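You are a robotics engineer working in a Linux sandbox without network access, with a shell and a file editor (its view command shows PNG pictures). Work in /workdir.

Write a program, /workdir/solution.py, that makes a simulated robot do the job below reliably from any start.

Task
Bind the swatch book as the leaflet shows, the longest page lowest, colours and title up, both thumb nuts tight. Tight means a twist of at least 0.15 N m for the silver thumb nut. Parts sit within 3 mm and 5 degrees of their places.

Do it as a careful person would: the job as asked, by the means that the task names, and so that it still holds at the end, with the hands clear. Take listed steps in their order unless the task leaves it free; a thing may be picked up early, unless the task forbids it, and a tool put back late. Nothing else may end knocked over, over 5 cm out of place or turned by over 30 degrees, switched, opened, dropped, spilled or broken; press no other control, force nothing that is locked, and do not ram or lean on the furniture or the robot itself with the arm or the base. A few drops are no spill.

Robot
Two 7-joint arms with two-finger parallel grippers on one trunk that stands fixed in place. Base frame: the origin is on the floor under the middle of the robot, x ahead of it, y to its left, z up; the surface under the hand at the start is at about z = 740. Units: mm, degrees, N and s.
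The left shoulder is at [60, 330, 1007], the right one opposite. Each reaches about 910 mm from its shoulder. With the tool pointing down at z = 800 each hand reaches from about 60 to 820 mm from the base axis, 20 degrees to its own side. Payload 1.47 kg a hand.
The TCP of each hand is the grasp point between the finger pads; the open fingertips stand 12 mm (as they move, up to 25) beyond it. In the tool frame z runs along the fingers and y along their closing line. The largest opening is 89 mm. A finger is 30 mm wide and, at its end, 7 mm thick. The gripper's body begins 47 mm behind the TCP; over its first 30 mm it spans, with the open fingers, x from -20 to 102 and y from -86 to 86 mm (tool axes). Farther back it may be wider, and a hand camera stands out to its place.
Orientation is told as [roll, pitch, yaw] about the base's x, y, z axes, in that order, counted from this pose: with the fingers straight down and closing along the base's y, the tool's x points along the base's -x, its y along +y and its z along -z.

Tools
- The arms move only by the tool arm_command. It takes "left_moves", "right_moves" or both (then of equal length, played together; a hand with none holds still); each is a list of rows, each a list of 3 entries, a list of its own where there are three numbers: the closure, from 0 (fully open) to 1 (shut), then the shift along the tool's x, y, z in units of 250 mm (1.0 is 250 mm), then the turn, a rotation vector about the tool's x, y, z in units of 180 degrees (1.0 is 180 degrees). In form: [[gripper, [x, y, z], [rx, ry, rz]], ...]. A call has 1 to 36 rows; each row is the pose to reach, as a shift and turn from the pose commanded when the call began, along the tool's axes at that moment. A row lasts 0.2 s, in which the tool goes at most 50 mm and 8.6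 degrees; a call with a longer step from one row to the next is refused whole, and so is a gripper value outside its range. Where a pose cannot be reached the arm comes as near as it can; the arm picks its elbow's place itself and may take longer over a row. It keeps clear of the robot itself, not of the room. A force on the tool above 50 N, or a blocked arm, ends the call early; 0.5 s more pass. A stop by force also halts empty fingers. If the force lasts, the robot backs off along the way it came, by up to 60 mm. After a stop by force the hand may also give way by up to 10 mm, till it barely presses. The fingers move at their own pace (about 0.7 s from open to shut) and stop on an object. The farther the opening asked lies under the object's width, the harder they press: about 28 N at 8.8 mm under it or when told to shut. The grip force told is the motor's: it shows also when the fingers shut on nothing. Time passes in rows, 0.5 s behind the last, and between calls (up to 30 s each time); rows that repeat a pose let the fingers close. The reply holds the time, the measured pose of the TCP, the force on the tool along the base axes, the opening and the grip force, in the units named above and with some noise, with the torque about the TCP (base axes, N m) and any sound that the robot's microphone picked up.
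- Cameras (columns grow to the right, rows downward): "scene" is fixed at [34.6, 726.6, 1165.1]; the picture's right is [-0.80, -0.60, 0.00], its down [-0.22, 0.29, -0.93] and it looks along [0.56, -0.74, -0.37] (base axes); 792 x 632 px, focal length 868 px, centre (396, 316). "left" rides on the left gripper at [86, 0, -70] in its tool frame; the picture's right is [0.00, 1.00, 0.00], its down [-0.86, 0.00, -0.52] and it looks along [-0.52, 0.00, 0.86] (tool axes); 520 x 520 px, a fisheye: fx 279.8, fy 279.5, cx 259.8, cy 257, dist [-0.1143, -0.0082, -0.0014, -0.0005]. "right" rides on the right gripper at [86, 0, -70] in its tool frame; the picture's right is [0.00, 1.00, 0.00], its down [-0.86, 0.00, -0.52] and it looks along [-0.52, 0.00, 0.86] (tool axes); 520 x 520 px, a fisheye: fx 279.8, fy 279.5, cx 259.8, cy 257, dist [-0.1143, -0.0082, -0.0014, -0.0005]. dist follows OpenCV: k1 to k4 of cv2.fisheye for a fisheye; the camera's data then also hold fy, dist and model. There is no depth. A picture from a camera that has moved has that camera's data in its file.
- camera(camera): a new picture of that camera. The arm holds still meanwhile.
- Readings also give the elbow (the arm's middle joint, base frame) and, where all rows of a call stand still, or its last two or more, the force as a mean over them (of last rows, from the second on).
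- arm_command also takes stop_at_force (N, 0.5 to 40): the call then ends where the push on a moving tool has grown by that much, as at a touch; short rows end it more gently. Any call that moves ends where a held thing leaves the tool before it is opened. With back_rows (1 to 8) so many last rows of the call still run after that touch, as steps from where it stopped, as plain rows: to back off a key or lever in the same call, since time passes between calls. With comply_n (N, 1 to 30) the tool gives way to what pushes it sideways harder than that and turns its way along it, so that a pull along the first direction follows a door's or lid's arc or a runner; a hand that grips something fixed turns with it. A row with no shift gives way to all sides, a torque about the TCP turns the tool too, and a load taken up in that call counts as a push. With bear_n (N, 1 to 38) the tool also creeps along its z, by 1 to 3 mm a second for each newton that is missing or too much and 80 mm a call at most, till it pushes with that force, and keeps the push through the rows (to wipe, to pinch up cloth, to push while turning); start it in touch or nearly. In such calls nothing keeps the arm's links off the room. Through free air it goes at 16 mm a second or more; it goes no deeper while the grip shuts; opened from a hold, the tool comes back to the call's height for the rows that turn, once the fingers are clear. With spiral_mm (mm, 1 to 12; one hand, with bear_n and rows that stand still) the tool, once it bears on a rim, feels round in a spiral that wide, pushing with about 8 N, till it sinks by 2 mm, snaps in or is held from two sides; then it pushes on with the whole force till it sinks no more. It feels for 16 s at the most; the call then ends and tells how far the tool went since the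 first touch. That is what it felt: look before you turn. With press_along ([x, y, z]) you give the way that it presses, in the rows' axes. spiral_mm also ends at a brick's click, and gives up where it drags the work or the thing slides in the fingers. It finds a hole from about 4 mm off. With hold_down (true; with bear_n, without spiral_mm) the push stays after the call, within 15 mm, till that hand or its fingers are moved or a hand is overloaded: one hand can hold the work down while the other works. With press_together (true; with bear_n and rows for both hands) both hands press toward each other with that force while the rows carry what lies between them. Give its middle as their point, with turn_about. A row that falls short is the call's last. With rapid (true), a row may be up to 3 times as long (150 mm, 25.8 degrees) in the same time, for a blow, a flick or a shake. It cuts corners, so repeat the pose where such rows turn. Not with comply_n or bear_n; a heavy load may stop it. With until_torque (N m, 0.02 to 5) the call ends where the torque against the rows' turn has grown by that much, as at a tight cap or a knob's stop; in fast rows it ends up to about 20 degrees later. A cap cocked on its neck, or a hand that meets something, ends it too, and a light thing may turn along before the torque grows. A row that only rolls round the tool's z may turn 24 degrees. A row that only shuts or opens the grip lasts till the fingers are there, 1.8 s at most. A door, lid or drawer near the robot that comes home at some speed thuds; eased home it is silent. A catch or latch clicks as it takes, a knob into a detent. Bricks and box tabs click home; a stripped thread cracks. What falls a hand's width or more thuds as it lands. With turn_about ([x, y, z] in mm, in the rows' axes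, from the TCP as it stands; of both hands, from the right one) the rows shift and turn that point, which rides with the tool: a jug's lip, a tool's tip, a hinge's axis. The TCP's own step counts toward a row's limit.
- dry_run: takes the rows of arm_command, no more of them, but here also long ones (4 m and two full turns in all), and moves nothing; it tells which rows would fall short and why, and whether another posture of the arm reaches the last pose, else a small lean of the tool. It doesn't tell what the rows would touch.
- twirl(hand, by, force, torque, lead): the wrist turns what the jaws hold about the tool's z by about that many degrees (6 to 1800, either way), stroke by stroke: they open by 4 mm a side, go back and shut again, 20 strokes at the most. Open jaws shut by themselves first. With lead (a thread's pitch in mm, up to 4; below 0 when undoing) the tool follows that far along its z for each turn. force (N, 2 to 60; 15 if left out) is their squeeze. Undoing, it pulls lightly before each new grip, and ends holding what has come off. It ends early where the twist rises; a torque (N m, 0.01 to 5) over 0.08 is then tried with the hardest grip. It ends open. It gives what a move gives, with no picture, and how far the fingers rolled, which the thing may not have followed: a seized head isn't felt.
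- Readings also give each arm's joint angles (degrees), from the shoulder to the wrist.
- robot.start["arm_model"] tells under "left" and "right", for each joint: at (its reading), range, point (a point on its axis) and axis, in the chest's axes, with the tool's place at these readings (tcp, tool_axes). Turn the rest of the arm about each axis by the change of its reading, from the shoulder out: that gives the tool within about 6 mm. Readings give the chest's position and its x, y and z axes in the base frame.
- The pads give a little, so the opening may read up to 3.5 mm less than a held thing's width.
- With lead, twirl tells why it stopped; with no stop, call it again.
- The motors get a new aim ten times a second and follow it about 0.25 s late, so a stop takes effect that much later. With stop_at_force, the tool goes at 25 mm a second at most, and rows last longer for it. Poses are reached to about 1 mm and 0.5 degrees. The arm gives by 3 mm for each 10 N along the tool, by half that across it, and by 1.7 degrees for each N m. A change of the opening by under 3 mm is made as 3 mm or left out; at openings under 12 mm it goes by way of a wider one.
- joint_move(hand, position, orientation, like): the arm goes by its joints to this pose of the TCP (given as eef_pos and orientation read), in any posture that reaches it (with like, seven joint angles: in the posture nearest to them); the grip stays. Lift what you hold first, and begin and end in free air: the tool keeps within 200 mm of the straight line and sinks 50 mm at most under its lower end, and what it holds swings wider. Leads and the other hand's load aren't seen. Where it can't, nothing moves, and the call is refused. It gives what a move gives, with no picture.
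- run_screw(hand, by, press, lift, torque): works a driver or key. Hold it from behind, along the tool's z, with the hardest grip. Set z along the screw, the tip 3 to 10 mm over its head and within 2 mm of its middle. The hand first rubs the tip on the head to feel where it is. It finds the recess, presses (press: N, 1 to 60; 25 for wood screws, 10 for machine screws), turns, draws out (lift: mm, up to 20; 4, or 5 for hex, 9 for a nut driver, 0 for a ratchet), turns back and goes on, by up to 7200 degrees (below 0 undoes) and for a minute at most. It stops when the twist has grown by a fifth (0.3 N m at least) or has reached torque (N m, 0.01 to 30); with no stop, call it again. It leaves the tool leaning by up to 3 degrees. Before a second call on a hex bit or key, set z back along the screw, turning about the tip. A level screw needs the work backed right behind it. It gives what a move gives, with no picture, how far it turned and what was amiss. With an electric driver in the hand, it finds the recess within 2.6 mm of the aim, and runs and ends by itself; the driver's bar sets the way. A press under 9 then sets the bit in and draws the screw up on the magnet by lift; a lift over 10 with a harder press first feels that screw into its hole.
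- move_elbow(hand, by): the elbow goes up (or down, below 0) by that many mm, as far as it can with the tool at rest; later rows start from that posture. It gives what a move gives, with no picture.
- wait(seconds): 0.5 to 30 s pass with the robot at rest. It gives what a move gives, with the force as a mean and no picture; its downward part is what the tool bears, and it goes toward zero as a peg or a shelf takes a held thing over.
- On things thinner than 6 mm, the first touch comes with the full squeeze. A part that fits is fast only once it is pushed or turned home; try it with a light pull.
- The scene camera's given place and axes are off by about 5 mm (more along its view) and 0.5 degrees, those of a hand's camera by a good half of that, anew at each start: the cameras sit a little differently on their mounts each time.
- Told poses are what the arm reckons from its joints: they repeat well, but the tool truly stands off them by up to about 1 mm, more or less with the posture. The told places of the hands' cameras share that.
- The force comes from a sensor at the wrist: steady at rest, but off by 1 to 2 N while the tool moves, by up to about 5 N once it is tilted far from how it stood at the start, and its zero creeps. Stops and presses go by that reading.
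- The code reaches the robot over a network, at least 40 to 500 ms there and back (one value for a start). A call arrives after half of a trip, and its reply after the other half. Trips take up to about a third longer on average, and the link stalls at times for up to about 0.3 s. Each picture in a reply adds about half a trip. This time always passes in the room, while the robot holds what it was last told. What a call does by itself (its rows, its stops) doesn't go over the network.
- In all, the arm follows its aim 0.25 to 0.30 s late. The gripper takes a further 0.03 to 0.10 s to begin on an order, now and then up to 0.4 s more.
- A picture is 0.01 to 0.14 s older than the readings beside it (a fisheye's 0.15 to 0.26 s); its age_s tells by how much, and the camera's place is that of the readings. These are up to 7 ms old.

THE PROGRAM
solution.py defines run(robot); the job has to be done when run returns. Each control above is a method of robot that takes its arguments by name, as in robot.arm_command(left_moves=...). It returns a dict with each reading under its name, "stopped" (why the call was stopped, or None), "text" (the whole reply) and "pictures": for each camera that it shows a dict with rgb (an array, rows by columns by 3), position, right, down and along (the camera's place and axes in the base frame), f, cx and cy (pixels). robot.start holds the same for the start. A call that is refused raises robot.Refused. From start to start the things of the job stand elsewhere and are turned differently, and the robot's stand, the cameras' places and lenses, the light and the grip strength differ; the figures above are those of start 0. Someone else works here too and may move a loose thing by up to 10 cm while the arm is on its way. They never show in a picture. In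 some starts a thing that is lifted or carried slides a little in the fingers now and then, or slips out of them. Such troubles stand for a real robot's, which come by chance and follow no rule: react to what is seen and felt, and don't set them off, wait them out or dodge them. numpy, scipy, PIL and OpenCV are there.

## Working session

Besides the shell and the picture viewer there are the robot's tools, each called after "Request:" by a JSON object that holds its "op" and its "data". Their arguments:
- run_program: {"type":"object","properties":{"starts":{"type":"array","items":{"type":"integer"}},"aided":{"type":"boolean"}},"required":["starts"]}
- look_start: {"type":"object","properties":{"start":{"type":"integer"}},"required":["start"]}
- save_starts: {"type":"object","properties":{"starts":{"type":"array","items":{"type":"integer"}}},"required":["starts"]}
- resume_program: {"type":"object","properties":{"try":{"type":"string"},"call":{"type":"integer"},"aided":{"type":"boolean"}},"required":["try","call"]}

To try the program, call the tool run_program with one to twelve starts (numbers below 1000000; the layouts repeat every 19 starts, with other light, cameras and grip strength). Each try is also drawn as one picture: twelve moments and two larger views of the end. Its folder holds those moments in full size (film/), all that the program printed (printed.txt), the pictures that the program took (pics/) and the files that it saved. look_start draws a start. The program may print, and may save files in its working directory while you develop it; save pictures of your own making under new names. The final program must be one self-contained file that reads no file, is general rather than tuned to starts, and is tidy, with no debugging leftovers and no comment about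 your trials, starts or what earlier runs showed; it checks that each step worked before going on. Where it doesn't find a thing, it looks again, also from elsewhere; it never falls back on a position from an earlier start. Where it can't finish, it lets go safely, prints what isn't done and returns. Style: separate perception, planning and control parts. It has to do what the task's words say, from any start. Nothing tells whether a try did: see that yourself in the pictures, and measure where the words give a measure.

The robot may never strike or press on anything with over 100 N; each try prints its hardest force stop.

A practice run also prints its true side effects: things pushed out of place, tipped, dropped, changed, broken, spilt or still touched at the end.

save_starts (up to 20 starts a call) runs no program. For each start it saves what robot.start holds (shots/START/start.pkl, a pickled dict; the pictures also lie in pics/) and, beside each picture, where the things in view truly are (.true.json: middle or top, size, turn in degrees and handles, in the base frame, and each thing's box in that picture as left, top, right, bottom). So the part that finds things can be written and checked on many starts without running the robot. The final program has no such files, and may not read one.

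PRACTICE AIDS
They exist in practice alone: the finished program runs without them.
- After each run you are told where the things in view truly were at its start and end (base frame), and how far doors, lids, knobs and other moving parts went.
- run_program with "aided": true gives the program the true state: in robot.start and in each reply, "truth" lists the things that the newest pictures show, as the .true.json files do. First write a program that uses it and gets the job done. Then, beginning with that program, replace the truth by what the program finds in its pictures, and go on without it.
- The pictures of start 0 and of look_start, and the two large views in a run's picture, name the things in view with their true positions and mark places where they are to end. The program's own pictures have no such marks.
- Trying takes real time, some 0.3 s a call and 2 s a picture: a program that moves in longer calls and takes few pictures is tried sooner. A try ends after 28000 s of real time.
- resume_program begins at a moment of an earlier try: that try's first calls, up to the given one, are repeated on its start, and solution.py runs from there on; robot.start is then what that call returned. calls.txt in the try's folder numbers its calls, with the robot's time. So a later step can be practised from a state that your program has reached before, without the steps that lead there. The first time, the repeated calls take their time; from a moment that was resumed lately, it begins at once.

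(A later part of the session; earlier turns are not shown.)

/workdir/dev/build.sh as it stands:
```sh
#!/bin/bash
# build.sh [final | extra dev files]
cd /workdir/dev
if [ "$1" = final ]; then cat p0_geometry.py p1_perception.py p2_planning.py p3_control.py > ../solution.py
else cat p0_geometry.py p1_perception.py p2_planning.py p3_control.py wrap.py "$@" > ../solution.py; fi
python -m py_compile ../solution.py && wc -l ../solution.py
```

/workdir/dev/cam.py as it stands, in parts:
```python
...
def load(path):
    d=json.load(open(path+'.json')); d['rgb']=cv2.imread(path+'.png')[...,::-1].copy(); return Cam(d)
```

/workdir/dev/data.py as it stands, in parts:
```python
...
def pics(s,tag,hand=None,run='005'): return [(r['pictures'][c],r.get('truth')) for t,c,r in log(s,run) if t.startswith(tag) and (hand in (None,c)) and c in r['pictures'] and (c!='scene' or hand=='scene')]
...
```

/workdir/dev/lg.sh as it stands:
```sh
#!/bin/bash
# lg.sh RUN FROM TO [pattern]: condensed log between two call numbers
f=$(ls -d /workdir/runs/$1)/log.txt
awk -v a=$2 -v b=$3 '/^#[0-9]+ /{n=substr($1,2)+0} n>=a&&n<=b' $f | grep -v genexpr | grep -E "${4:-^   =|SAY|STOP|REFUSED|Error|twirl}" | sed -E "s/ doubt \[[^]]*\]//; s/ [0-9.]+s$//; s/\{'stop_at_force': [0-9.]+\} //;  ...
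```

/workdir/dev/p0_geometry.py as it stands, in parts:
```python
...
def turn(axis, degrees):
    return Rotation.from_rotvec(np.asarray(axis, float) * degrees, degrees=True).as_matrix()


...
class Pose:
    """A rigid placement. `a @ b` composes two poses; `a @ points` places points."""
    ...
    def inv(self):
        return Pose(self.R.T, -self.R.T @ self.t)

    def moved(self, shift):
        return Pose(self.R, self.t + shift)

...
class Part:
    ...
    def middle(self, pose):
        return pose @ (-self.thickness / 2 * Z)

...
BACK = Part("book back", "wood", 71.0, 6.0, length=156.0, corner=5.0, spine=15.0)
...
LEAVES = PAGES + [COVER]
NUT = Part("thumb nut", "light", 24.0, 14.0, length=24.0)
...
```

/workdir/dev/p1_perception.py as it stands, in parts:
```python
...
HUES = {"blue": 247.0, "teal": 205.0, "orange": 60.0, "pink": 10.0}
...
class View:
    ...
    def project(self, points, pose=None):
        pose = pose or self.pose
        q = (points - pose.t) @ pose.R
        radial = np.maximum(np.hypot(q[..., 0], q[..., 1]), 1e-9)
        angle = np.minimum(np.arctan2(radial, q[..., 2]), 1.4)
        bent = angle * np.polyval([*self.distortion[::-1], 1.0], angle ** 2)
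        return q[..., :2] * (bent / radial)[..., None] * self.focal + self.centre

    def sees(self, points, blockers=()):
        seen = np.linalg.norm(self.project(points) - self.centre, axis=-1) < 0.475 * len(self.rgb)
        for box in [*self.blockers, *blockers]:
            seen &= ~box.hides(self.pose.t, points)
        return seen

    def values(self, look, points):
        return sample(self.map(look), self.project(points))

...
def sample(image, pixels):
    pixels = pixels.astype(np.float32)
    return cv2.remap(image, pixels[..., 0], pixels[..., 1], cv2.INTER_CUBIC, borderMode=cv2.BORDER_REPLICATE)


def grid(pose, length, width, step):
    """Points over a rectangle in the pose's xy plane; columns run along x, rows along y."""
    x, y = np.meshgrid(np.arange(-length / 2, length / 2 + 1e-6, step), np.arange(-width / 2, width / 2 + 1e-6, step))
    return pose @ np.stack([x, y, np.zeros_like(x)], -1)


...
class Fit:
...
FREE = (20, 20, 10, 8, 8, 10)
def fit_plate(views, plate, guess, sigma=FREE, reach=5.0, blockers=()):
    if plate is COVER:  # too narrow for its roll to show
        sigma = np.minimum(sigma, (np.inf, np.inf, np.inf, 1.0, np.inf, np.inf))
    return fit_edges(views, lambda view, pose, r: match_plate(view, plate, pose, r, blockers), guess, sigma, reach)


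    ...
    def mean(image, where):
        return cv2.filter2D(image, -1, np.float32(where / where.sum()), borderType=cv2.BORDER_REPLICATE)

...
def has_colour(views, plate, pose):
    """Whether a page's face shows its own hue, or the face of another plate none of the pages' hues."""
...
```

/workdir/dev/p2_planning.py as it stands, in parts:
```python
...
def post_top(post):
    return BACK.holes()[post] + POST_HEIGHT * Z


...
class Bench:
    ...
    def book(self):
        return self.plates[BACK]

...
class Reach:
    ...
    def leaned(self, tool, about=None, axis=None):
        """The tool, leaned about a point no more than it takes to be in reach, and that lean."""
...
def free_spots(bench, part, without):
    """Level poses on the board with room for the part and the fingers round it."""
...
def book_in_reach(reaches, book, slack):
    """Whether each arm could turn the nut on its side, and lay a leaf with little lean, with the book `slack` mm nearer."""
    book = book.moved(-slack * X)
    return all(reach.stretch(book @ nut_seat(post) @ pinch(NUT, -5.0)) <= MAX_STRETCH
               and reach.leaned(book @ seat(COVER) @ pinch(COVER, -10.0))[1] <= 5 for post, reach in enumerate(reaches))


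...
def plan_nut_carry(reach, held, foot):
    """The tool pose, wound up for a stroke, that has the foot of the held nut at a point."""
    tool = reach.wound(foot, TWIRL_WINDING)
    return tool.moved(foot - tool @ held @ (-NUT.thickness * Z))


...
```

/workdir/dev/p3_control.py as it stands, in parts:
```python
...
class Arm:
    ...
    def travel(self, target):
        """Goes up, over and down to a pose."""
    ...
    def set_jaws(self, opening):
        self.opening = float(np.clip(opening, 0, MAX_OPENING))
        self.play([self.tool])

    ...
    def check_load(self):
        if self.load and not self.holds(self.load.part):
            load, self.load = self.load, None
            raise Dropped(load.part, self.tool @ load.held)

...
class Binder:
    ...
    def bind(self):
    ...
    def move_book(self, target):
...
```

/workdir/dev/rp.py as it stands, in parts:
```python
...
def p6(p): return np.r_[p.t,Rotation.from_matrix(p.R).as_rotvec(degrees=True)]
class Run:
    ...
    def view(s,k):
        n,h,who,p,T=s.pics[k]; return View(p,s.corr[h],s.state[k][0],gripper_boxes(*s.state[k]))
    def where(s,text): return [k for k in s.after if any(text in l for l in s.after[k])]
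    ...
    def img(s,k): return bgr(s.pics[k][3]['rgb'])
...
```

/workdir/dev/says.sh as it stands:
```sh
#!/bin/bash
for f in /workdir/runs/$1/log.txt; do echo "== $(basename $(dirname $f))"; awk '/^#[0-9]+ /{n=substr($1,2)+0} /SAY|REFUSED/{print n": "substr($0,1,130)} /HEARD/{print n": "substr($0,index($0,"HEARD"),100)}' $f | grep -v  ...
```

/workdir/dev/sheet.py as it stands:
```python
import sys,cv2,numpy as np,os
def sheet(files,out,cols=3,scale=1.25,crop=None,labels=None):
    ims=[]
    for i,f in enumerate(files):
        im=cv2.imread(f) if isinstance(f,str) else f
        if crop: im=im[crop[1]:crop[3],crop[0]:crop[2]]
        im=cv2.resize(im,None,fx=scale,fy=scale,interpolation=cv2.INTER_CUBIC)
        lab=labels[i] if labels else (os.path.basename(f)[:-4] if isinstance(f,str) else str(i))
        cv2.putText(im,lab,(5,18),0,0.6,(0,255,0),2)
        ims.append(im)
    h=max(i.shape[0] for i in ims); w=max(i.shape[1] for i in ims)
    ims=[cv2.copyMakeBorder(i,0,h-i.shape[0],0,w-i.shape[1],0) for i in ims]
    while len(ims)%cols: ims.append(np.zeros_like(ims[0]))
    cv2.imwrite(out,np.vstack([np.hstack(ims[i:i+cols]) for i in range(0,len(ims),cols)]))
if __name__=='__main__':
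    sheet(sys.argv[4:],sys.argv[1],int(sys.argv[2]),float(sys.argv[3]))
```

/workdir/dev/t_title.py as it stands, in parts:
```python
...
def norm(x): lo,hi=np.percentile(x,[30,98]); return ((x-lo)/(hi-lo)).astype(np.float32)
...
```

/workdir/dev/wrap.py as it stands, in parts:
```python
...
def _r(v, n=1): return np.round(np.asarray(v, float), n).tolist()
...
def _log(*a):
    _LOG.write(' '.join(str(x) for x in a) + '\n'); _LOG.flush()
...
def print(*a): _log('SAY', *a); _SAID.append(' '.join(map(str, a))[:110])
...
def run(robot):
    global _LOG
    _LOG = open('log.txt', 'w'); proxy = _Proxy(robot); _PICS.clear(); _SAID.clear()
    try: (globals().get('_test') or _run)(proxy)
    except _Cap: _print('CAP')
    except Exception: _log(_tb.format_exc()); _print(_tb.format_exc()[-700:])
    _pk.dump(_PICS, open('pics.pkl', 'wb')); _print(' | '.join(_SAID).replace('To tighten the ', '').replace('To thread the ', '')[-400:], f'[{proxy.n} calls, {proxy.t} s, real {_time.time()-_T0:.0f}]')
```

```bash
cd /workdir/dev && cat > x_fault.py <<'E'

_CAP = 2400
def _test(robot):
    b = Binder(robot); bench = b.bench
    rng = np.random.default_rng(int(np.asarray(robot.start['pictures']['left']['rgb']).sum()) % 100000)
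    todo = dict(move=rng.integers(0, 7), drops={0: 2, 1: 2})
    def secret_move(stage):
        if todo['move'] != stage or not b.book_ready: return
        todo['move'] = None
        spots = [s for s in free_spots(bench, BACK, bench.book) if 25 < np.linalg.norm(s.t - bench.book.t) < 100 and book_in_reach(b.reaches, s, 70)]
        if not spots: return
        s = spots[rng.integers(len(spots))]; old, home = dict(bench.plates), b.home
        _log('SAY MOVE', stage, _r(s.t - bench.book.t, 0), book_in_reach(b.reaches, s, 5))
        b.move_book(Pose(turn(Z, rng.uniform(-7, 7)) @ bench.book.R, s.t)); b.home = home; bench.plates.update(old)
    todo['move'] = max(todo['move'], 1)
    thread, fasten, gauge = b.thread, b.fasten, b.gauge_nut
    def t2(leaf): secret_move(LEAVES.index(leaf)); return thread(leaf)
    def f2(post): secret_move(5 + post); return fasten(post)
    def g2(arm, post):
        if todo['drops'][post]:
            todo['drops'][post] -= 1
            end = plan_nut_carry(arm.reach, arm.load.held, bench.book @ post_top(post) + 12 * Z); share = rng.uniform(0.15, 1)
            arm.travel(arm.reach.leaned(arm.tool.moved(share * (end.t - arm.tool.t)))[0])
            _log('SAY DROP', _r(bench.book.inv() @ (arm.tool @ arm.load.held).t, 0))
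            arm.set_jaws(34); arm.set_jaws(14); arm.check_load()
        return gauge(arm, post)
    examine = b.scout.examine_nut
    def examined(arm, near):
        pose = examine(arm, near)
        T = [t for t in (_PICS[-1][4] or []) if 'thumb nut' in t['name']]
        _log('EXAM', _r(near[:2], 0), pose and (_r(NUT.middle(pose), 0), round(pose.tilt)), 'true', [(_r(t['centre'], 0), t['tilt']) for t in T if np.linalg.norm((np.array(t['centre']) - near)[:2]) < 70])
        return pose
    b.scout.examine_nut = examined
    b.thread, b.fasten, b.gauge_nut = t2, f2, g2
    b.bind(); _SAID[:] = _SAID[-1:]
E
./build.sh x_fault.py
```

```text
1781 ../solution.py
```

Request:
{"op": "run_program", "data": {"starts": [124,126,128,129,130,131,132,133,134,137], "aided": true}}

```text
start 124: the program ran to its end; ended at 1676 s after 725 calls; force stops 0; side effects: none; picture: runs/017_start124/film.png
truly, at the start (base frame, mm): blue swatch page middle [505.0, 235.0, 760.0], turned -82.0 degrees; teal swatch page middle [394.0, -179.0, 760.0], turned -87.0 degrees; orange swatch page middle [484.0, -170.0, 760.0], turned -83.0 degrees; pink swatch page middle [416.0, 225.0, 760.0], turned -86.0 degrees; black book cover middle [563.0, -161.0, 761.0], turned -85.0 degrees; silver thumb nut middle [366.0, 32.0, 755.0], turned 139.0 degrees; silver thumb nut middle [402.0, -65.0, 755.0], turned -39.0 degrees; swatch book back middle [464.0, 29.0, 763.0], turned -84.0 degrees; grey project board middle [457.0, 29.0, 749.0], turned -84.0 degrees; swatch book leaflet middle [721.0, 89.0, 873.0], turned -85.0 degrees
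truly, at the end (base frame, mm): blue swatch page middle [524.0, 58.0, 755.0], turned -90.0 degrees; teal swatch page middle [528.0, 58.0, 758.0], turned -90.0 degrees; orange swatch page middle [533.0, 58.0, 761.0], turned -90.0 degrees; pink swatch page middle [536.0, 58.0, 764.0], turned -89.0 degrees; black book cover middle [540.0, 58.0, 768.0], turned -89.0 degrees; silver thumb nut middle [541.0, 107.0, 777.0], turned -168.0 degrees; silver thumb nut middle [541.0, 7.0, 777.0], turned 40.0 degrees
The swatch book is bound. [725 calls, 1676.2 s, real 4945]

start 126: the program ran to its end; ended at 1613 s after 825 calls; force stops 0; side effects: none; picture: runs/017_start126/film.png
truly, at the start (base frame, mm): blue swatch page middle [582.0, 337.0, 760.0], turned -77.0 degrees; teal swatch page middle [507.0, -85.0, 760.0], turned -82.0 degrees; orange swatch page middle [595.0, -68.0, 760.0], turned -78.0 degrees; pink swatch page middle [494.0, 320.0, 760.0], turned -81.0 degrees; black book cover middle [673.0, -52.0, 761.0], turned -80.0 degrees; silver thumb nut middle [395.0, 110.0, 751.0], turned 129.0 degrees; silver thumb nut middle [644.0, 367.0, 755.0], turned 20.0 degrees; swatch book back middle [558.0, 129.0, 763.0], turned -79.0 degrees; grey project board middle [552.0, 128.0, 749.0], turned -79.0 degrees
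truly, at the end (base frame, mm): blue swatch page middle [503.0, 65.0, 755.0], turned -82.0 degrees; teal swatch page middle [506.0, 65.0, 758.0], turned -82.0 degrees; orange swatch page middle [510.0, 67.0, 761.0], turned -82.0 degrees; pink swatch page middle [514.0, 66.0, 764.0], turned -82.0 degrees; black book cover middle [518.0, 67.0, 768.0], turned -82.0 degrees; silver thumb nut middle [511.0, 117.0, 777.0], turned -139.0 degrees; silver thumb nut middle [523.0, 43.0, 777.0], turned 54.0 degrees; grey project board middle [552.0, 128.0, 749.0], turned -79.0 degrees; cream t-shirt middle [771.0, -786.0, 770.0], its own corners (two of the hem, then the upper outer ends) [[722.0, -813.0, 741.0], [722.0, -749.0, 741.0], [735.0, -696.0, 741.0], [818.0, -795.0, 741.0]], the middle of its top edge [750.0, -738.0, 773.0], 22% lying open
Not done: tighten the right thumb nut; put the book back in its place [825 calls, 1612.7 s, real 3564]

start 128: the program ran to its end; ended at 1113 s after 588 calls; force stops 0; side effects: none; picture: runs/017_start128/film.png
truly, at the start (base frame, mm): blue swatch page middle [643.0, 167.0, 760.0], turned -90.0 degrees; teal swatch page middle [477.0, -229.0, 760.0], turned -95.0 degrees; orange swatch page middle [567.0, -231.0, 760.0], turned -91.0 degrees; pink swatch page middle [553.0, 170.0, 760.0], turned -94.0 degrees; black book cover middle [647.0, -233.0, 761.0], turned -93.0 degrees; silver thumb nut middle [435.0, 275.0, 755.0], turned 4.0 degrees; silver thumb nut middle [449.0, 108.0, 755.0], turned 25.0 degrees; swatch book back middle [574.0, -31.0, 763.0], turned -92.0 degrees; grey project board middle [568.0, -31.0, 749.0], turned -92.0 degrees
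truly, at the end (base frame, mm): blue swatch page middle [516.0, -43.0, 763.0], turned -87.0 degrees; teal swatch page middle [521.0, -42.0, 767.0], turned -87.0 degrees; orange swatch page middle [525.0, -42.0, 769.0], turned -87.0 degrees; pink swatch page middle [529.0, -42.0, 772.0], turned -87.0 degrees; black book cover middle [533.0, -42.0, 776.0], turned -87.0 degrees; silver thumb nut middle [531.0, 6.0, 790.0], turned -152.0 degrees; silver thumb nut middle [526.0, 22.0, 755.0], turned 140.0 degrees; beech feed block middle [549.0, 751.0, 765.0], turned -89.0 degrees; black bearing clamp middle [531.0, 831.0, 748.0], turned -88.0 degrees; silver bearing block middle [532.0, 881.0, 759.0], turned -91.0 degrees
Not done: tighten the right thumb nut; put the book back in its place [588 calls, 1113.4 s, real 2660]

start 129: the program ran to its end; ended at 532 s after 347 calls; force stops 0; side effects: none; picture: runs/017_start129/film.png
truly, at the start (base frame, mm): blue swatch page middle [524.0, 214.0, 760.0], turned -86.0 degrees; teal swatch page middle [383.0, -191.0, 760.0], turned -91.0 degrees; orange swatch page middle [473.0, -188.0, 760.0], turned -87.0 degrees; pink swatch page middle [434.0, 211.0, 760.0], turned -90.0 degrees; black book cover middle [553.0, -185.0, 761.0], turned -89.0 degrees; silver thumb nut middle [372.0, 290.0, 755.0], turned 37.0 degrees; silver thumb nut middle [388.0, 71.0, 755.0], turned 26.0 degrees; swatch book back middle [467.0, 12.0, 763.0], turned -88.0 degrees; grey project board middle [461.0, 12.0, 749.0], turned -88.0 degrees; swatch book leaflet middle [750.0, 34.0, 873.0], turned -87.0 degrees
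truly, at the end (base frame, mm): blue swatch page middle [524.0, 214.0, 760.0], turned -86.0 degrees; teal swatch page middle [383.0, -191.0, 760.0], turned -91.0 degrees; orange swatch page middle [473.0, -188.0, 760.0], turned -87.0 degrees; pink swatch page middle [434.0, 211.0, 760.0], turned -90.0 degrees; black book cover middle [553.0, -185.0, 761.0], turned -89.0 degrees; silver thumb nut middle [372.0, 290.0, 755.0], turned 37.0 degrees; silver thumb nut middle [388.0, 71.0, 755.0], turned 26.0 degrees; black hand wheel middle [510.0, 780.0, 782.0], turned -99.0 degrees; beech feed block middle [394.0, 791.0, 765.0], turned -85.0 degrees; parts rest middle [506.0, 870.0, 751.0], turned -88.0 degrees; black bearing clamp middle [371.0, 871.0, 748.0], turned -85.0 degrees; white bed plate middle [528.0, 896.0, 765.0], turned 2.0 degrees
Not done: thread the blue page; thread the teal page; thread the orange page; thread the pink page; thread the [347 calls, 532.2 s, real 824]

start 130: the program ran to its end; ended at 1706 s after 778 calls; force stops 0; side effects: none; picture: runs/017_start130/film.png
truly, at the start (base frame, mm): blue swatch page middle [637.0, 293.0, 760.0], turned -76.0 degrees; teal swatch page middle [570.0, -131.0, 760.0], turned -81.0 degrees; orange swatch page middle [658.0, -112.0, 760.0], turned -77.0 degrees; pink swatch page middle [549.0, 273.0, 760.0], turned -80.0 degrees; black book cover middle [736.0, -95.0, 761.0], turned -79.0 degrees; silver thumb nut middle [687.0, 172.0, 755.0], turned 173.0 degrees; silver thumb nut middle [565.0, -16.0, 755.0], turned 160.0 degrees; swatch book back middle [617.0, 84.0, 763.0], turned -78.0 degrees; grey project board middle [611.0, 82.0, 749.0], turned -78.0 degrees
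truly, at the end (base frame, mm): blue swatch page middle [635.0, 149.0, 755.0], turned -77.0 degrees; teal swatch page middle [639.0, 150.0, 758.0], turned -77.0 degrees; orange swatch page middle [643.0, 151.0, 761.0], turned -77.0 degrees; pink swatch page middle [646.0, 151.0, 764.0], turned -77.0 degrees; black book cover middle [650.0, 152.0, 768.0], turned -77.0 degrees; silver thumb nut middle [662.0, 103.0, 777.0], turned -112.0 degrees; silver thumb nut middle [639.0, 201.0, 777.0], turned 61.0 degrees; black hand wheel middle [522.0, 847.0, 782.0], turned -88.0 degrees; beech feed block middle [406.0, 837.0, 765.0], turned -75.0 degrees; swatch book back middle [631.0, 147.0, 763.0], turned -77.0 degrees
The swatch book is bound. [778 calls, 1706.2 s, real 4568]

start 131: the program ran to its end; ended at 1852 s after 783 calls; force stops 0; side effects: none; picture: runs/017_start131/film.png
truly, at the start (base frame, mm): blue swatch page middle [639.0, 270.0, 760.0], turned -84.0 degrees; teal swatch page middle [512.0, -140.0, 760.0], turned -89.0 degrees; orange swatch page middle [602.0, -133.0, 760.0], turned -85.0 degrees; pink swatch page middle [549.0, 264.0, 760.0], turned -88.0 degrees; black book cover middle [682.0, -128.0, 761.0], turned -87.0 degrees; silver thumb nut middle [479.0, 63.0, 755.0], turned 22.0 degrees; silver thumb nut middle [672.0, -8.0, 755.0], turned -115.0 degrees; swatch book back middle [590.0, 66.0, 763.0], turned -86.0 degrees; grey project board middle [583.0, 66.0, 749.0], turned -86.0 degrees
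truly, at the end (base frame, mm): blue swatch page middle [584.0, 113.0, 755.0], turned -82.0 degrees; teal swatch page middle [588.0, 113.0, 758.0], turned -82.0 degrees; orange swatch page middle [592.0, 114.0, 761.0], turned -82.0 degrees; pink swatch page middle [596.0, 115.0, 764.0], turned -81.0 degrees; black book cover middle [599.0, 115.0, 768.0], turned -82.0 degrees; silver thumb nut middle [607.0, 65.0, 777.0], turned -91.0 degrees; silver thumb nut middle [593.0, 164.0, 777.0], turned 103.0 degrees; swatch book back middle [579.0, 112.0, 763.0], turned -82.0 degrees
The swatch book is bound. [783 calls, 1852.1 s, real 4770]

start 132: the program ran to its end; ended at 1695 s after 768 calls; force stops 0; side effects: none; picture: runs/017_start132/film.png
truly, at the start (base frame, mm): blue swatch page middle [656.0, 170.0, 760.0], turned -88.0 degrees; teal swatch page middle [501.0, -230.0, 760.0], turned -93.0 degrees; orange swatch page middle [591.0, -230.0, 760.0], turned -89.0 degrees; pink swatch page middle [566.0, 170.0, 760.0], turned -92.0 degrees; black book cover middle [671.0, -230.0, 761.0], turned -91.0 degrees; silver thumb nut middle [511.0, 177.0, 755.0], turned -93.0 degrees; silver thumb nut middle [463.0, -99.0, 755.0], turned 30.0 degrees; swatch book back middle [592.0, -30.0, 763.0], turned -90.0 degrees; grey project board middle [586.0, -30.0, 749.0], turned -90.0 degrees
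truly, at the end (base frame, mm): blue swatch page middle [574.0, -50.0, 755.0], turned -87.0 degrees; teal swatch page middle [579.0, -50.0, 758.0], turned -87.0 degrees; orange swatch page middle [583.0, -50.0, 761.0], turned -87.0 degrees; pink swatch page middle [586.0, -50.0, 764.0], turned -87.0 degrees; black book cover middle [591.0, -49.0, 768.0], turned -87.0 degrees; silver thumb nut middle [588.0, 1.0, 777.0], turned 151.0 degrees; silver thumb nut middle [593.0, -99.0, 777.0], turned 177.0 degrees; parts rest middle [660.0, 826.0, 751.0], turned -90.0 degrees; white bed plate middle [682.0, 851.0, 765.0], turned 0.0 degrees
The swatch book is bound. [768 calls, 1694.6 s, real 4464]

start 133: the program ran to its end; ended at 1749 s after 772 calls; force stops 0; side effects: none; picture: runs/017_start133/film.png
truly, at the start (base frame, mm): blue swatch page middle [612.0, 275.0, 760.0], turned -80.0 degrees; teal swatch page middle [512.0, -142.0, 760.0], turned -85.0 degrees; orange swatch page middle [601.0, -130.0, 760.0], turned -81.0 degrees; pink swatch page middle [523.0, 263.0, 760.0], turned -84.0 degrees; black book cover middle [680.0, -119.0, 761.0], turned -83.0 degrees; silver thumb nut middle [671.0, 306.0, 755.0], turned -129.0 degrees; silver thumb nut middle [395.0, 175.0, 748.0], turned 153.0 degrees; swatch book back middle [576.0, 68.0, 763.0], turned -82.0 degrees; grey project board middle [569.0, 67.0, 749.0], turned -82.0 degrees
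truly, at the end (base frame, mm): blue swatch page middle [577.0, 99.0, 755.0], turned -90.0 degrees; teal swatch page middle [581.0, 99.0, 758.0], turned -90.0 degrees; orange swatch page middle [585.0, 99.0, 761.0], turned -90.0 degrees; pink swatch page middle [589.0, 99.0, 764.0], turned -90.0 degrees; black book cover middle [593.0, 99.0, 768.0], turned -90.0 degrees; silver thumb nut middle [593.0, 49.0, 777.0], turned 142.0 degrees; silver thumb nut middle [593.0, 149.0, 777.0], turned 101.0 degrees; black hand wheel middle [541.0, 837.0, 782.0], turned -93.0 degrees; beech feed block middle [425.0, 836.0, 765.0], turned -79.0 degrees
The swatch book is bound. [772 calls, 1748.8 s, real 4662]

start 134: the program ran to its end; ended at 1305 s after 600 calls; force stops 0; side effects: none; picture: runs/017_start134/film.png
truly, at the start (base frame, mm): blue swatch page middle [646.0, 297.0, 760.0], turned -75.0 degrees; teal swatch page middle [582.0, -128.0, 760.0], turned -80.0 degrees; orange swatch page middle [670.0, -108.0, 760.0], turned -76.0 degrees; pink swatch page middle [558.0, 277.0, 760.0], turned -79.0 degrees; black book cover middle [748.0, -90.0, 761.0], turned -78.0 degrees; silver thumb nut middle [682.0, 185.0, 755.0], turned -13.0 degrees; silver thumb nut middle [518.0, 216.0, 755.0], turned -160.0 degrees
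truly, at the end (base frame, mm): blue swatch page middle [619.0, 125.0, 755.0], turned -83.0 degrees; teal swatch page middle [624.0, 125.0, 758.0], turned -83.0 degrees; orange swatch page middle [628.0, 126.0, 761.0], turned -83.0 degrees; pink swatch page middle [632.0, 126.0, 764.0], turned -82.0 degrees; black book cover middle [636.0, 127.0, 768.0], turned -83.0 degrees; silver thumb nut middle [682.0, 185.0, 755.0], turned -13.0 degrees; silver thumb nut middle [630.0, 176.0, 777.0], turned -12.0 degrees; black hand wheel middle [526.0, 850.0, 782.0], turned -88.0 degrees; beech feed block middle [411.0, 839.0, 765.0], turned -74.0 degrees; swatch book back middle [615.0, 124.0, 763.0], turned -83.0 degrees
Not done: tighten the right thumb nut; put the book back in its place [600 calls, 1304.8 s, real 2907]

start 137: the program ran to its end; ended at 815 s after 462 calls; force stops 0; side effects: none; picture: runs/017_start137/film.png
truly, at the start (base frame, mm): blue swatch page middle [631.0, 275.0, 760.0], turned -77.0 degrees; teal swatch page middle [552.0, -147.0, 760.0], turned -82.0 degrees; orange swatch page middle [640.0, -130.0, 760.0], turned -78.0 degrees; pink swatch page middle [542.0, 258.0, 760.0], turned -81.0 degrees; black book cover middle [719.0, -116.0, 761.0], turned -80.0 degrees; silver thumb nut middle [536.0, -12.0, 755.0], turned 40.0 degrees; silver thumb nut middle [726.0, 160.0, 755.0], turned -43.0 degrees; swatch book back middle [605.0, 67.0, 763.0], turned -79.0 degrees; grey project board middle [598.0, 66.0, 749.0], turned -79.0 degrees
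truly, at the end (base frame, mm): blue swatch page middle [609.0, 66.0, 755.0], turned -79.0 degrees; teal swatch page middle [613.0, 66.0, 758.0], turned -79.0 degrees; orange swatch page middle [617.0, 67.0, 761.0], turned -79.0 degrees; pink swatch page middle [621.0, 68.0, 764.0], turned -79.0 degrees; black book cover middle [625.0, 70.0, 768.0], turned -79.0 degrees; silver thumb nut middle [558.0, 95.0, 759.0], turned 158.0 degrees; silver thumb nut middle [726.0, 160.0, 755.0], turned -43.0 degrees
Not done: tighten the left thumb nut; tighten the right thumb nut; put the book back in its place [462 calls, 815.0 s, real 1367]
```

```bash
cd /workdir/dev && for s in 129 126 128 134 137; do ./says.sh "017_start$s" | sed 's/SAY //; s/To tighten the //; s/To thread the //; s/thumb //g' | cut -c1-80; done; W=150 ./lg.sh 017_start129 0 80 | head -24
```

```text
== 017_start129
109: blue page: the book back can't be made out
165: blue page: the book back can't be made out
225: blue page: the book back can't be made out
283: blue page: the book back can't be made out
341: blue page: the book back can't be made out
345: Not done: thread the blue page; thread the teal page; thread the orange pag
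== 017_start126
122: MOVE 2 [-65.0, -68.0, 1.0] True
162: orange page: the book isn't where it was
331: DROP [-92.0, -16.0, 50.0]
333: left nut: the nut slipped out of the fingers
350: left nut: the fingers met something beside the nut
382: left nut: the fingers met something beside the nut
423: DROP [-63.0, 8.0, 51.0]
425: left nut: the nut slipped out of the fingers
442: left nut: the nut isn't where it was
585: DROP [25.0, 22.0, 52.0]
587: right nut: the nut slipped out of the fingers
621: right nut: the cover wasn't found
670: right nut: the cover wasn't found
706: right nut: the cover wasn't found
769: right nut: the cover wasn't found
818: right nut: the cover wasn't found
823: Not done: tighten the right nut; put the book back in its place
== 017_start128
225: DROP [-220.0, -91.0, 51.0]
227: left nut: the nut slipped out of the fingers
249: left nut: the fingers didn't shut on the nut
285: DROP [-54.0, 13.0, 51.0]
287: left nut: the nut slipped out of the fingers
369: MOVE 6 [-64.0, -14.0, 0.0] True
419: right nut: the cover wasn't found
455: right nut: the cover wasn't found
491: right nut: the cover wasn't found
524: right nut: the left arm fell short
538: right nut: the left arm fell short
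552: right nut: the left arm fell short
567: right nut: the left arm fell short
581: right nut: the left arm fell short
586: Not done: tighten the right nut; put the book back in its place
== 017_start134
227: DROP [-90.0, -20.0, 50.0]
229: left nut: the nut slipped out of the fingers
246: left nut: the fingers met something beside the nut
281: DROP [-73.0, -2.0, 50.0]
283: left nut: the nut slipped out of the fingers
300: left nut: the nut isn't where it was
394: MOVE 6 [-15.0, 36.0, -0.0] False
443: right nut: the cover wasn't found
480: right nut: the cover wasn't found
518: right nut: the cover wasn't found
555: right nut: the cover wasn't found
593: right nut: the cover wasn't found
598: Not done: tighten the right nut; put the book back in its place
== 017_start137
227: DROP [22.0, -44.0, 51.0]
229: left nut: the nut slipped out of the fingers
250: left nut: the fingers met something beside the nut
283: left nut: the fingers met something beside the nut
325: left nut: the fingers met something beside the nut
358: left nut: the fingers met something beside the nut
396: DROP [-34.0, 6.0, 51.0]
398: left nut: the nut slipped out of the fingers
415: left nut: the nut isn't where it was
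456: left nut: the fingers met something beside the nut
460: Not done: tighten the left nut; tighten the right nut; put the book back in
   = search_board<survey [464.0 18.0 748.0] yaw -88.5 tilt 0.0
   = search_plate<survey book back [471.4 16.7 757.8] yaw -88.5 tilt 0.7 out 1.00 marks 1.00 n 178
   = search_plate<survey blue page [524.4 218.3 758.2] yaw -86.1 tilt 0.4 out 0.99 marks 0.69 n 200
   = search_plate<survey teal page [381.5 -190.3 754.1] yaw -91.9 tilt 0.9 out 1.00 marks 1.00 n 192
   = search_plate<survey orange page [471.0 -187.6 754.1] yaw -87.5 tilt 0.6 out 1.00 marks 1.00 n 184
   = search_plate<survey pink page [438.5 214.8 764.9] yaw -88.6 tilt 5.1 out 1.00 marks 0.98 n 176
   = search_plate<survey cover [550.6 -184.8 754.9] yaw -88.6 tilt 1.1 out 0.64 marks 1.00 n 248
   = upright_nuts<survey [[395.0 64.0] [374.0 294.0]]
   = best_plate_fit<locate pink page [435.2 209.8 763.9] yaw -90.3 tilt 1.2 out 0.94 marks 0.78 n 176
   = fit_camera_mount<calibrate [1.3 0.0 1.0] [-0.31 0.01 0.51] [433.8 211.8 762.0] yaw -90.7 tilt 1.2 0.97
   = best_plate_fit<locate teal page [382.1 -195.1 755.1] yaw -91.2 tilt 0.2 out 1.00 marks 0.81 n 192
   = fit_camera_mount<calibrate [2.2 -2.5 -5.4] [-0.34 -0.4 0.17] [383.0 -191.3 758.9] yaw -91.4 tilt 0.3 0.98
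   = best_plate_fit<locate book back None
   = search_plate<search book back None
   = search_plate<search book back [466.1 15.4 758.7] yaw -88.8 tilt 1.2 out 1.00 marks 1.00 n 178
   = best_plate_fit<locate book back None
   = search_plate<search book back None
```

```bash
cd /workdir/dev && cat > b.py <<'E'
from rp import *
ims=[]
r=Run('017_start129'); k=r.where('best_plate_fit<locate book back None')[0]; v=r.view(k); ims.append(r.img(k))
f=fit_plate([v],BACK,Pose(turn(Z,-88),(467,12,754)),FREE,8); print(p6(f.pose),f.outline,f.count,has_colour([v],BACK,f.pose))
pts=grid(f.pose,146,61,3.); print(r.pics[k][1],sample(v.rgb,v.project(pts)).mean((0,1)),[np.percentile(v.values(l,pts),[10,50,90]) for l in HUES])
for n in ('126','128','134'):
    r=Run('017_start'+n); k=r.where('best_plate_fit<locate cover None')[0]; ims.append(r.img(k+(n=='134')))
r=Run('017_start137'); k=r.where('best_nut_fit')[-1]; ims.append(r.img(k-1))
k=[k for k,p in enumerate(r.pics) if p[0]<250][-1]; ims.append(r.img(k-1))
sheet(ims,"/workdir/v/a.png",3,0.85)
E
python b.py
```

```text
[467.23  12.05 754.87   0.1    0.02 -88.79] 0.9831460674157303 178 False
left [236.23 188.67 135.92] [array([0., 0., 0.]), array([0., 0., 0.]), array([34.17, 88.53, 95.99]), array([ 0.  , 27.93, 32.21])]
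```

View /workdir/v/a.png

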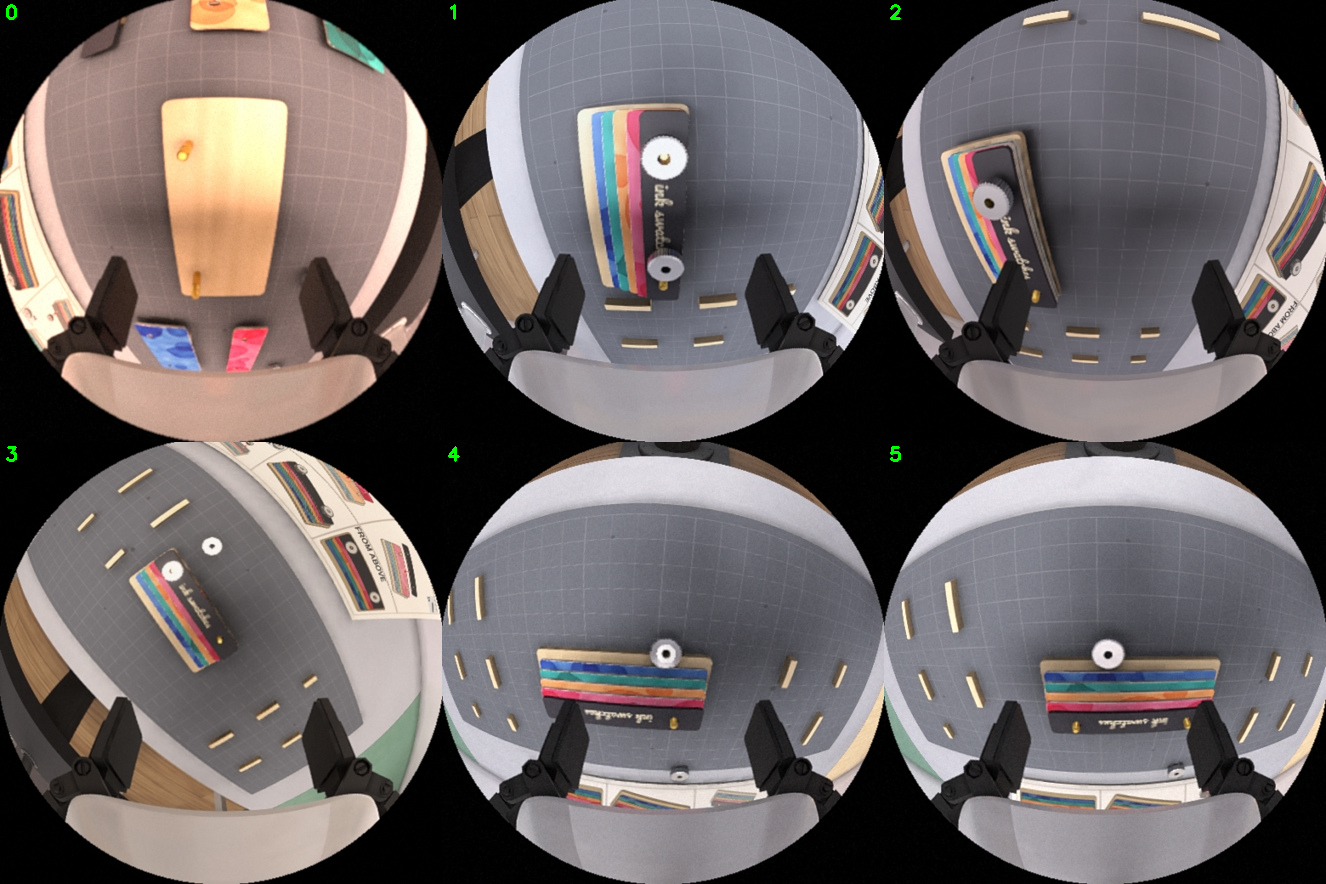

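```bash
cd /workdir/dev && cat > b.py <<'E'
from rp import *
rows=[]
for d in sorted(glob.glob('/workdir/runs/01[3-7]_start*')):
    r=Run(d.split('/')[-1]); board=r.pose(r.where('search_board')[0],'search_board')
    pts=grid(board,700,280,6.)
    for h in ('left','right'):
        C=[]
        for k in [k for k,p in enumerate(r.pics) if p[1]==h][:24]:
            v=r.view(k); c=sample(v.rgb,v.project(pts))[v.sees(pts)]+1
            C.append([np.median(c[:,0]/c[:,1]),np.median(c[:,2]/c[:,1]),np.median(c.mean(1))])
        rows.append((d.split('start')[1]+h[0],np.mean(C,0),np.std(C,0),np.min(C,0),np.max(C,0)))
M=np.array([r[1] for r in rows]); print(len(M),'mean',M.mean(0),'sd',M.std(0),'min',M.min(0),'max',M.max(0),'within sd',np.mean([r[2] for r in rows],0),np.max([r[2] for r in rows],0))
print('corr',np.corrcoef(M.T)[0,1])
o=np.argsort(M[:,0]/M[:,1]); print([(rows[i][0],M[i].round(2).tolist()) for i in list(o[:4])+list(o[-5:])])
o=np.argsort(M[:,2]); print([(rows[i][0],M[i].round(2).tolist()) for i in list(o[:3])+list(o[-3:])])
E
python b.py
```

```text
116 mean [  1.     1.08 120.15] sd [0.04 0.04 9.31] min [ 0.85  0.95 88.86] max [  1.2    1.19 142.27] within sd [0.   0.   8.28] [ 0.    0.01 15.31]
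corr -0.791287292304125
[('42r', [0.8500000238418579, 1.190000057220459, 111.22000122070312]), ('120r', [0.8600000143051147, 1.190000057220459, 123.73999786376953]), ('98l', [0.9300000071525574, 1.1699999570846558, 116.73999786376953]), ('76l', [0.9300000071525574, 1.149999976158142, 107.87000274658203]), ('123l', [1.059999942779541, 1.0199999809265137, 106.33999633789062]), ('134r', [1.0499999523162842, 1.0099999904632568, 118.47000122070312]), ('41l', [1.100000023841858, 1.0399999618530273, 113.94999694824219]), ('64r', [1.1299999952316284, 0.9900000095367432, 119.68000030517578]), ('129l', [1.2000000476837158, 0.949999988079071, 141.0500030517578])]
[('69l', [1.0099999904632568, 1.0299999713897705, 88.86000061035156]), ('88r', [1.0, 1.059999942779541, 96.1500015258789]), ('133l', [1.0, 1.0800000429153442, 97.18000030517578]), ('101r', [1.0199999809265137, 1.0800000429153442, 140.11000061035156]), ('129l', [1.2000000476837158, 0.949999988079071, 141.0500030517578]), ('44l', [1.0399999618530273, 1.0499999523162842, 142.27000427246094])]
```

Request:
{"op": "save_starts", "data": {"starts": [500,501,502,503,504,505,506,507,508,509,510,511,512,513,514,515,516,517,518,519]}}

```text
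shots/500: start.pkl, pics/000_scene.true.json, pics/000_right.true.json, pics/000_left.true.json
shots/501: start.pkl, pics/000_scene.true.json, pics/000_right.true.json, pics/000_left.true.json
shots/502: start.pkl, pics/000_scene.true.json, pics/000_right.true.json, pics/000_left.true.json
shots/503: start.pkl, pics/000_scene.true.json, pics/000_right.true.json, pics/000_left.true.json
shots/504: start.pkl, pics/000_scene.true.json, pics/000_right.true.json, pics/000_left.true.json
shots/505: start.pkl, pics/000_scene.true.json, pics/000_right.true.json, pics/000_left.true.json
shots/506: start.pkl, pics/000_scene.true.json, pics/000_right.true.json, pics/000_left.true.json
shots/507: start.pkl, pics/000_scene.true.json, pics/000_right.true.json, pics/000_left.true.json
shots/508: start.pkl, pics/000_scene.true.json, pics/000_right.true.json, pics/000_left.true.json
shots/509: start.pkl, pics/000_scene.true.json, pics/000_right.true.json, pics/000_left.true.json
shots/510: start.pkl, pics/000_scene.true.json, pics/000_right.true.json, pics/000_left.true.json
shots/511: start.pkl, pics/000_scene.true.json, pics/000_right.true.json, pics/000_left.true.json
shots/512: start.pkl, pics/000_scene.true.json, pics/000_right.true.json, pics/000_left.true.json
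shots/513: start.pkl, pics/000_scene.true.json, pics/000_right.true.json, pics/000_left.true.json
shots/514: start.pkl, pics/000_scene.true.json, pics/000_right.true.json, pics/000_left.true.json
shots/515: start.pkl, pics/000_scene.true.json, pics/000_right.true.json, pics/000_left.true.json
shots/516: start.pkl, pics/000_scene.true.json, pics/000_right.true.json, pics/000_left.true.json
shots/517: start.pkl, pics/000_scene.true.json, pics/000_right.true.json, pics/000_left.true.json
shots/518: start.pkl, pics/000_scene.true.json, pics/000_right.true.json, pics/000_left.true.json
shots/519: start.pkl, pics/000_scene.true.json, pics/000_right.true.json, pics/000_left.true.json
```

Request:
{"op": "save_starts", "data": {"starts": [520,521,522,523,524,525,526,527,528,529,530,531,532,533,534,535,536,537,538,539]}}

```text
shots/520: start.pkl, pics/000_scene.true.json, pics/000_right.true.json, pics/000_left.true.json
shots/521: start.pkl, pics/000_scene.true.json, pics/000_right.true.json, pics/000_left.true.json
shots/522: start.pkl, pics/000_scene.true.json, pics/000_right.true.json, pics/000_left.true.json
shots/523: start.pkl, pics/000_scene.true.json, pics/000_right.true.json, pics/000_left.true.json
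shots/524: start.pkl, pics/000_scene.true.json, pics/000_right.true.json, pics/000_left.true.json
shots/525: start.pkl, pics/000_scene.true.json, pics/000_right.true.json, pics/000_left.true.json
shots/526: start.pkl, pics/000_scene.true.json, pics/000_right.true.json, pics/000_left.true.json
shots/527: start.pkl, pics/000_scene.true.json, pics/000_right.true.json, pics/000_left.true.json
shots/528: start.pkl, pics/000_scene.true.json, pics/000_right.true.json, pics/000_left.true.json
shots/529: start.pkl, pics/000_scene.true.json, pics/000_right.true.json, pics/000_left.true.json
shots/530: start.pkl, pics/000_scene.true.json, pics/000_right.true.json, pics/000_left.true.json
shots/531: start.pkl, pics/000_scene.true.json, pics/000_right.true.json, pics/000_left.true.json
shots/532: start.pkl, pics/000_scene.true.json, pics/000_right.true.json, pics/000_left.true.json
shots/533: start.pkl, pics/000_scene.true.json, pics/000_right.true.json, pics/000_left.true.json
shots/534: start.pkl, pics/000_scene.true.json, pics/000_right.true.json, pics/000_left.true.json
shots/535: start.pkl, pics/000_scene.true.json, pics/000_right.true.json, pics/000_left.true.json
shots/536: start.pkl, pics/000_scene.true.json, pics/000_right.true.json, pics/000_left.true.json
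shots/537: start.pkl, pics/000_scene.true.json, pics/000_right.true.json, pics/000_left.true.json
shots/538: start.pkl, pics/000_scene.true.json, pics/000_right.true.json, pics/000_left.true.json
shots/539: start.pkl, pics/000_scene.true.json, pics/000_right.true.json, pics/000_left.true.json
```

Request:
{"op": "save_starts", "data": {"starts": [540,541,542,543,544,545,546,547,548,549,550,551,552,553,554,555,556,557,558,559]}}

```text
shots/540: start.pkl, pics/000_scene.true.json, pics/000_right.true.json, pics/000_left.true.json
shots/541: start.pkl, pics/000_scene.true.json, pics/000_right.true.json, pics/000_left.true.json
shots/542: start.pkl, pics/000_scene.true.json, pics/000_right.true.json, pics/000_left.true.json
shots/543: start.pkl, pics/000_scene.true.json, pics/000_right.true.json, pics/000_left.true.json
shots/544: start.pkl, pics/000_scene.true.json, pics/000_right.true.json, pics/000_left.true.json
shots/545: start.pkl, pics/000_scene.true.json, pics/000_right.true.json, pics/000_left.true.json
shots/546: start.pkl, pics/000_scene.true.json, pics/000_right.true.json, pics/000_left.true.json
shots/547: start.pkl, pics/000_scene.true.json, pics/000_right.true.json, pics/000_left.true.json
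shots/548: start.pkl, pics/000_scene.true.json, pics/000_right.true.json, pics/000_left.true.json
shots/549: start.pkl, pics/000_scene.true.json, pics/000_right.true.json, pics/000_left.true.json
shots/550: start.pkl, pics/000_scene.true.json, pics/000_right.true.json, pics/000_left.true.json
shots/551: start.pkl, pics/000_scene.true.json, pics/000_right.true.json, pics/000_left.true.json
shots/552: start.pkl, pics/000_scene.true.json, pics/000_right.true.json, pics/000_left.true.json
shots/553: start.pkl, pics/000_scene.true.json, pics/000_right.true.json, pics/000_left.true.json
shots/554: start.pkl, pics/000_scene.true.json, pics/000_right.true.json, pics/000_left.true.json
shots/555: start.pkl, pics/000_scene.true.json, pics/000_right.true.json, pics/000_left.true.json
shots/556: start.pkl, pics/000_scene.true.json, pics/000_right.true.json, pics/000_left.true.json
shots/557: start.pkl, pics/000_scene.true.json, pics/000_right.true.json, pics/000_left.true.json
shots/558: start.pkl, pics/000_scene.true.json, pics/000_right.true.json, pics/000_left.true.json
shots/559: start.pkl, pics/000_scene.true.json, pics/000_right.true.json, pics/000_left.true.json
```

Request:
{"op": "save_starts", "data": {"starts": [560,561,562,563,564,565,566,567,568,569,570,571,572,573,574,575,576,577,578,579]}}

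```text
shots/560: start.pkl, pics/000_scene.true.json, pics/000_right.true.json, pics/000_left.true.json
shots/561: start.pkl, pics/000_scene.true.json, pics/000_right.true.json, pics/000_left.true.json
shots/562: start.pkl, pics/000_scene.true.json, pics/000_right.true.json, pics/000_left.true.json
shots/563: start.pkl, pics/000_scene.true.json, pics/000_right.true.json, pics/000_left.true.json
shots/564: start.pkl, pics/000_scene.true.json, pics/000_right.true.json, pics/000_left.true.json
shots/565: start.pkl, pics/000_scene.true.json, pics/000_right.true.json, pics/000_left.true.json
shots/566: start.pkl, pics/000_scene.true.json, pics/000_right.true.json, pics/000_left.true.json
shots/567: start.pkl, pics/000_scene.true.json, pics/000_right.true.json, pics/000_left.true.json
shots/568: start.pkl, pics/000_scene.true.json, pics/000_right.true.json, pics/000_left.true.json
shots/569: start.pkl, pics/000_scene.true.json, pics/000_right.true.json, pics/000_left.true.json
shots/570: start.pkl, pics/000_scene.true.json, pics/000_right.true.json, pics/000_left.true.json
shots/571: start.pkl, pics/000_scene.true.json, pics/000_right.true.json, pics/000_left.true.json
shots/572: start.pkl, pics/000_scene.true.json, pics/000_right.true.json, pics/000_left.true.json
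shots/573: start.pkl, pics/000_scene.true.json, pics/000_right.true.json, pics/000_left.true.json
shots/574: start.pkl, pics/000_scene.true.json, pics/000_right.true.json, pics/000_left.true.json
shots/575: start.pkl, pics/000_scene.true.json, pics/000_right.true.json, pics/000_left.true.json
shots/576: start.pkl, pics/000_scene.true.json, pics/000_right.true.json, pics/000_left.true.json
shots/577: start.pkl, pics/000_scene.true.json, pics/000_right.true.json, pics/000_left.true.json
shots/578: start.pkl, pics/000_scene.true.json, pics/000_right.true.json, pics/000_left.true.json
shots/579: start.pkl, pics/000_scene.true.json, pics/000_right.true.json, pics/000_left.true.json
```

Request:
{"op": "save_starts", "data": {"starts": [580,581,582,583,584,585,586,587,588,589,590,591,592,593,594,595,596,597,598,599]}}

```text
shots/580: start.pkl, pics/000_scene.true.json, pics/000_right.true.json, pics/000_left.true.json
shots/581: start.pkl, pics/000_scene.true.json, pics/000_right.true.json, pics/000_left.true.json
shots/582: start.pkl, pics/000_scene.true.json, pics/000_right.true.json, pics/000_left.true.json
shots/583: start.pkl, pics/000_scene.true.json, pics/000_right.true.json, pics/000_left.true.json
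shots/584: start.pkl, pics/000_scene.true.json, pics/000_right.true.json, pics/000_left.true.json
shots/585: start.pkl, pics/000_scene.true.json, pics/000_right.true.json, pics/000_left.true.json
shots/586: start.pkl, pics/000_scene.true.json, pics/000_right.true.json, pics/000_left.true.json
shots/587: start.pkl, pics/000_scene.true.json, pics/000_right.true.json, pics/000_left.true.json
shots/588: start.pkl, pics/000_scene.true.json, pics/000_right.true.json, pics/000_left.true.json
shots/589: start.pkl, pics/000_scene.true.json, pics/000_right.true.json, pics/000_left.true.json
shots/590: start.pkl, pics/000_scene.true.json, pics/000_right.true.json, pics/000_left.true.json
shots/591: start.pkl, pics/000_scene.true.json, pics/000_right.true.json, pics/000_left.true.json
shots/592: start.pkl, pics/000_scene.true.json, pics/000_right.true.json, pics/000_left.true.json
shots/593: start.pkl, pics/000_scene.true.json, pics/000_right.true.json, pics/000_left.true.json
shots/594: start.pkl, pics/000_scene.true.json, pics/000_right.true.json, pics/000_left.true.json
shots/595: start.pkl, pics/000_scene.true.json, pics/000_right.true.json, pics/000_left.true.json
shots/596: start.pkl, pics/000_scene.true.json, pics/000_right.true.json, pics/000_left.true.json
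shots/597: start.pkl, pics/000_scene.true.json, pics/000_right.true.json, pics/000_left.true.json
shots/598: start.pkl, pics/000_scene.true.json, pics/000_right.true.json, pics/000_left.true.json
shots/599: start.pkl, pics/000_scene.true.json, pics/000_right.true.json, pics/000_left.true.json
```

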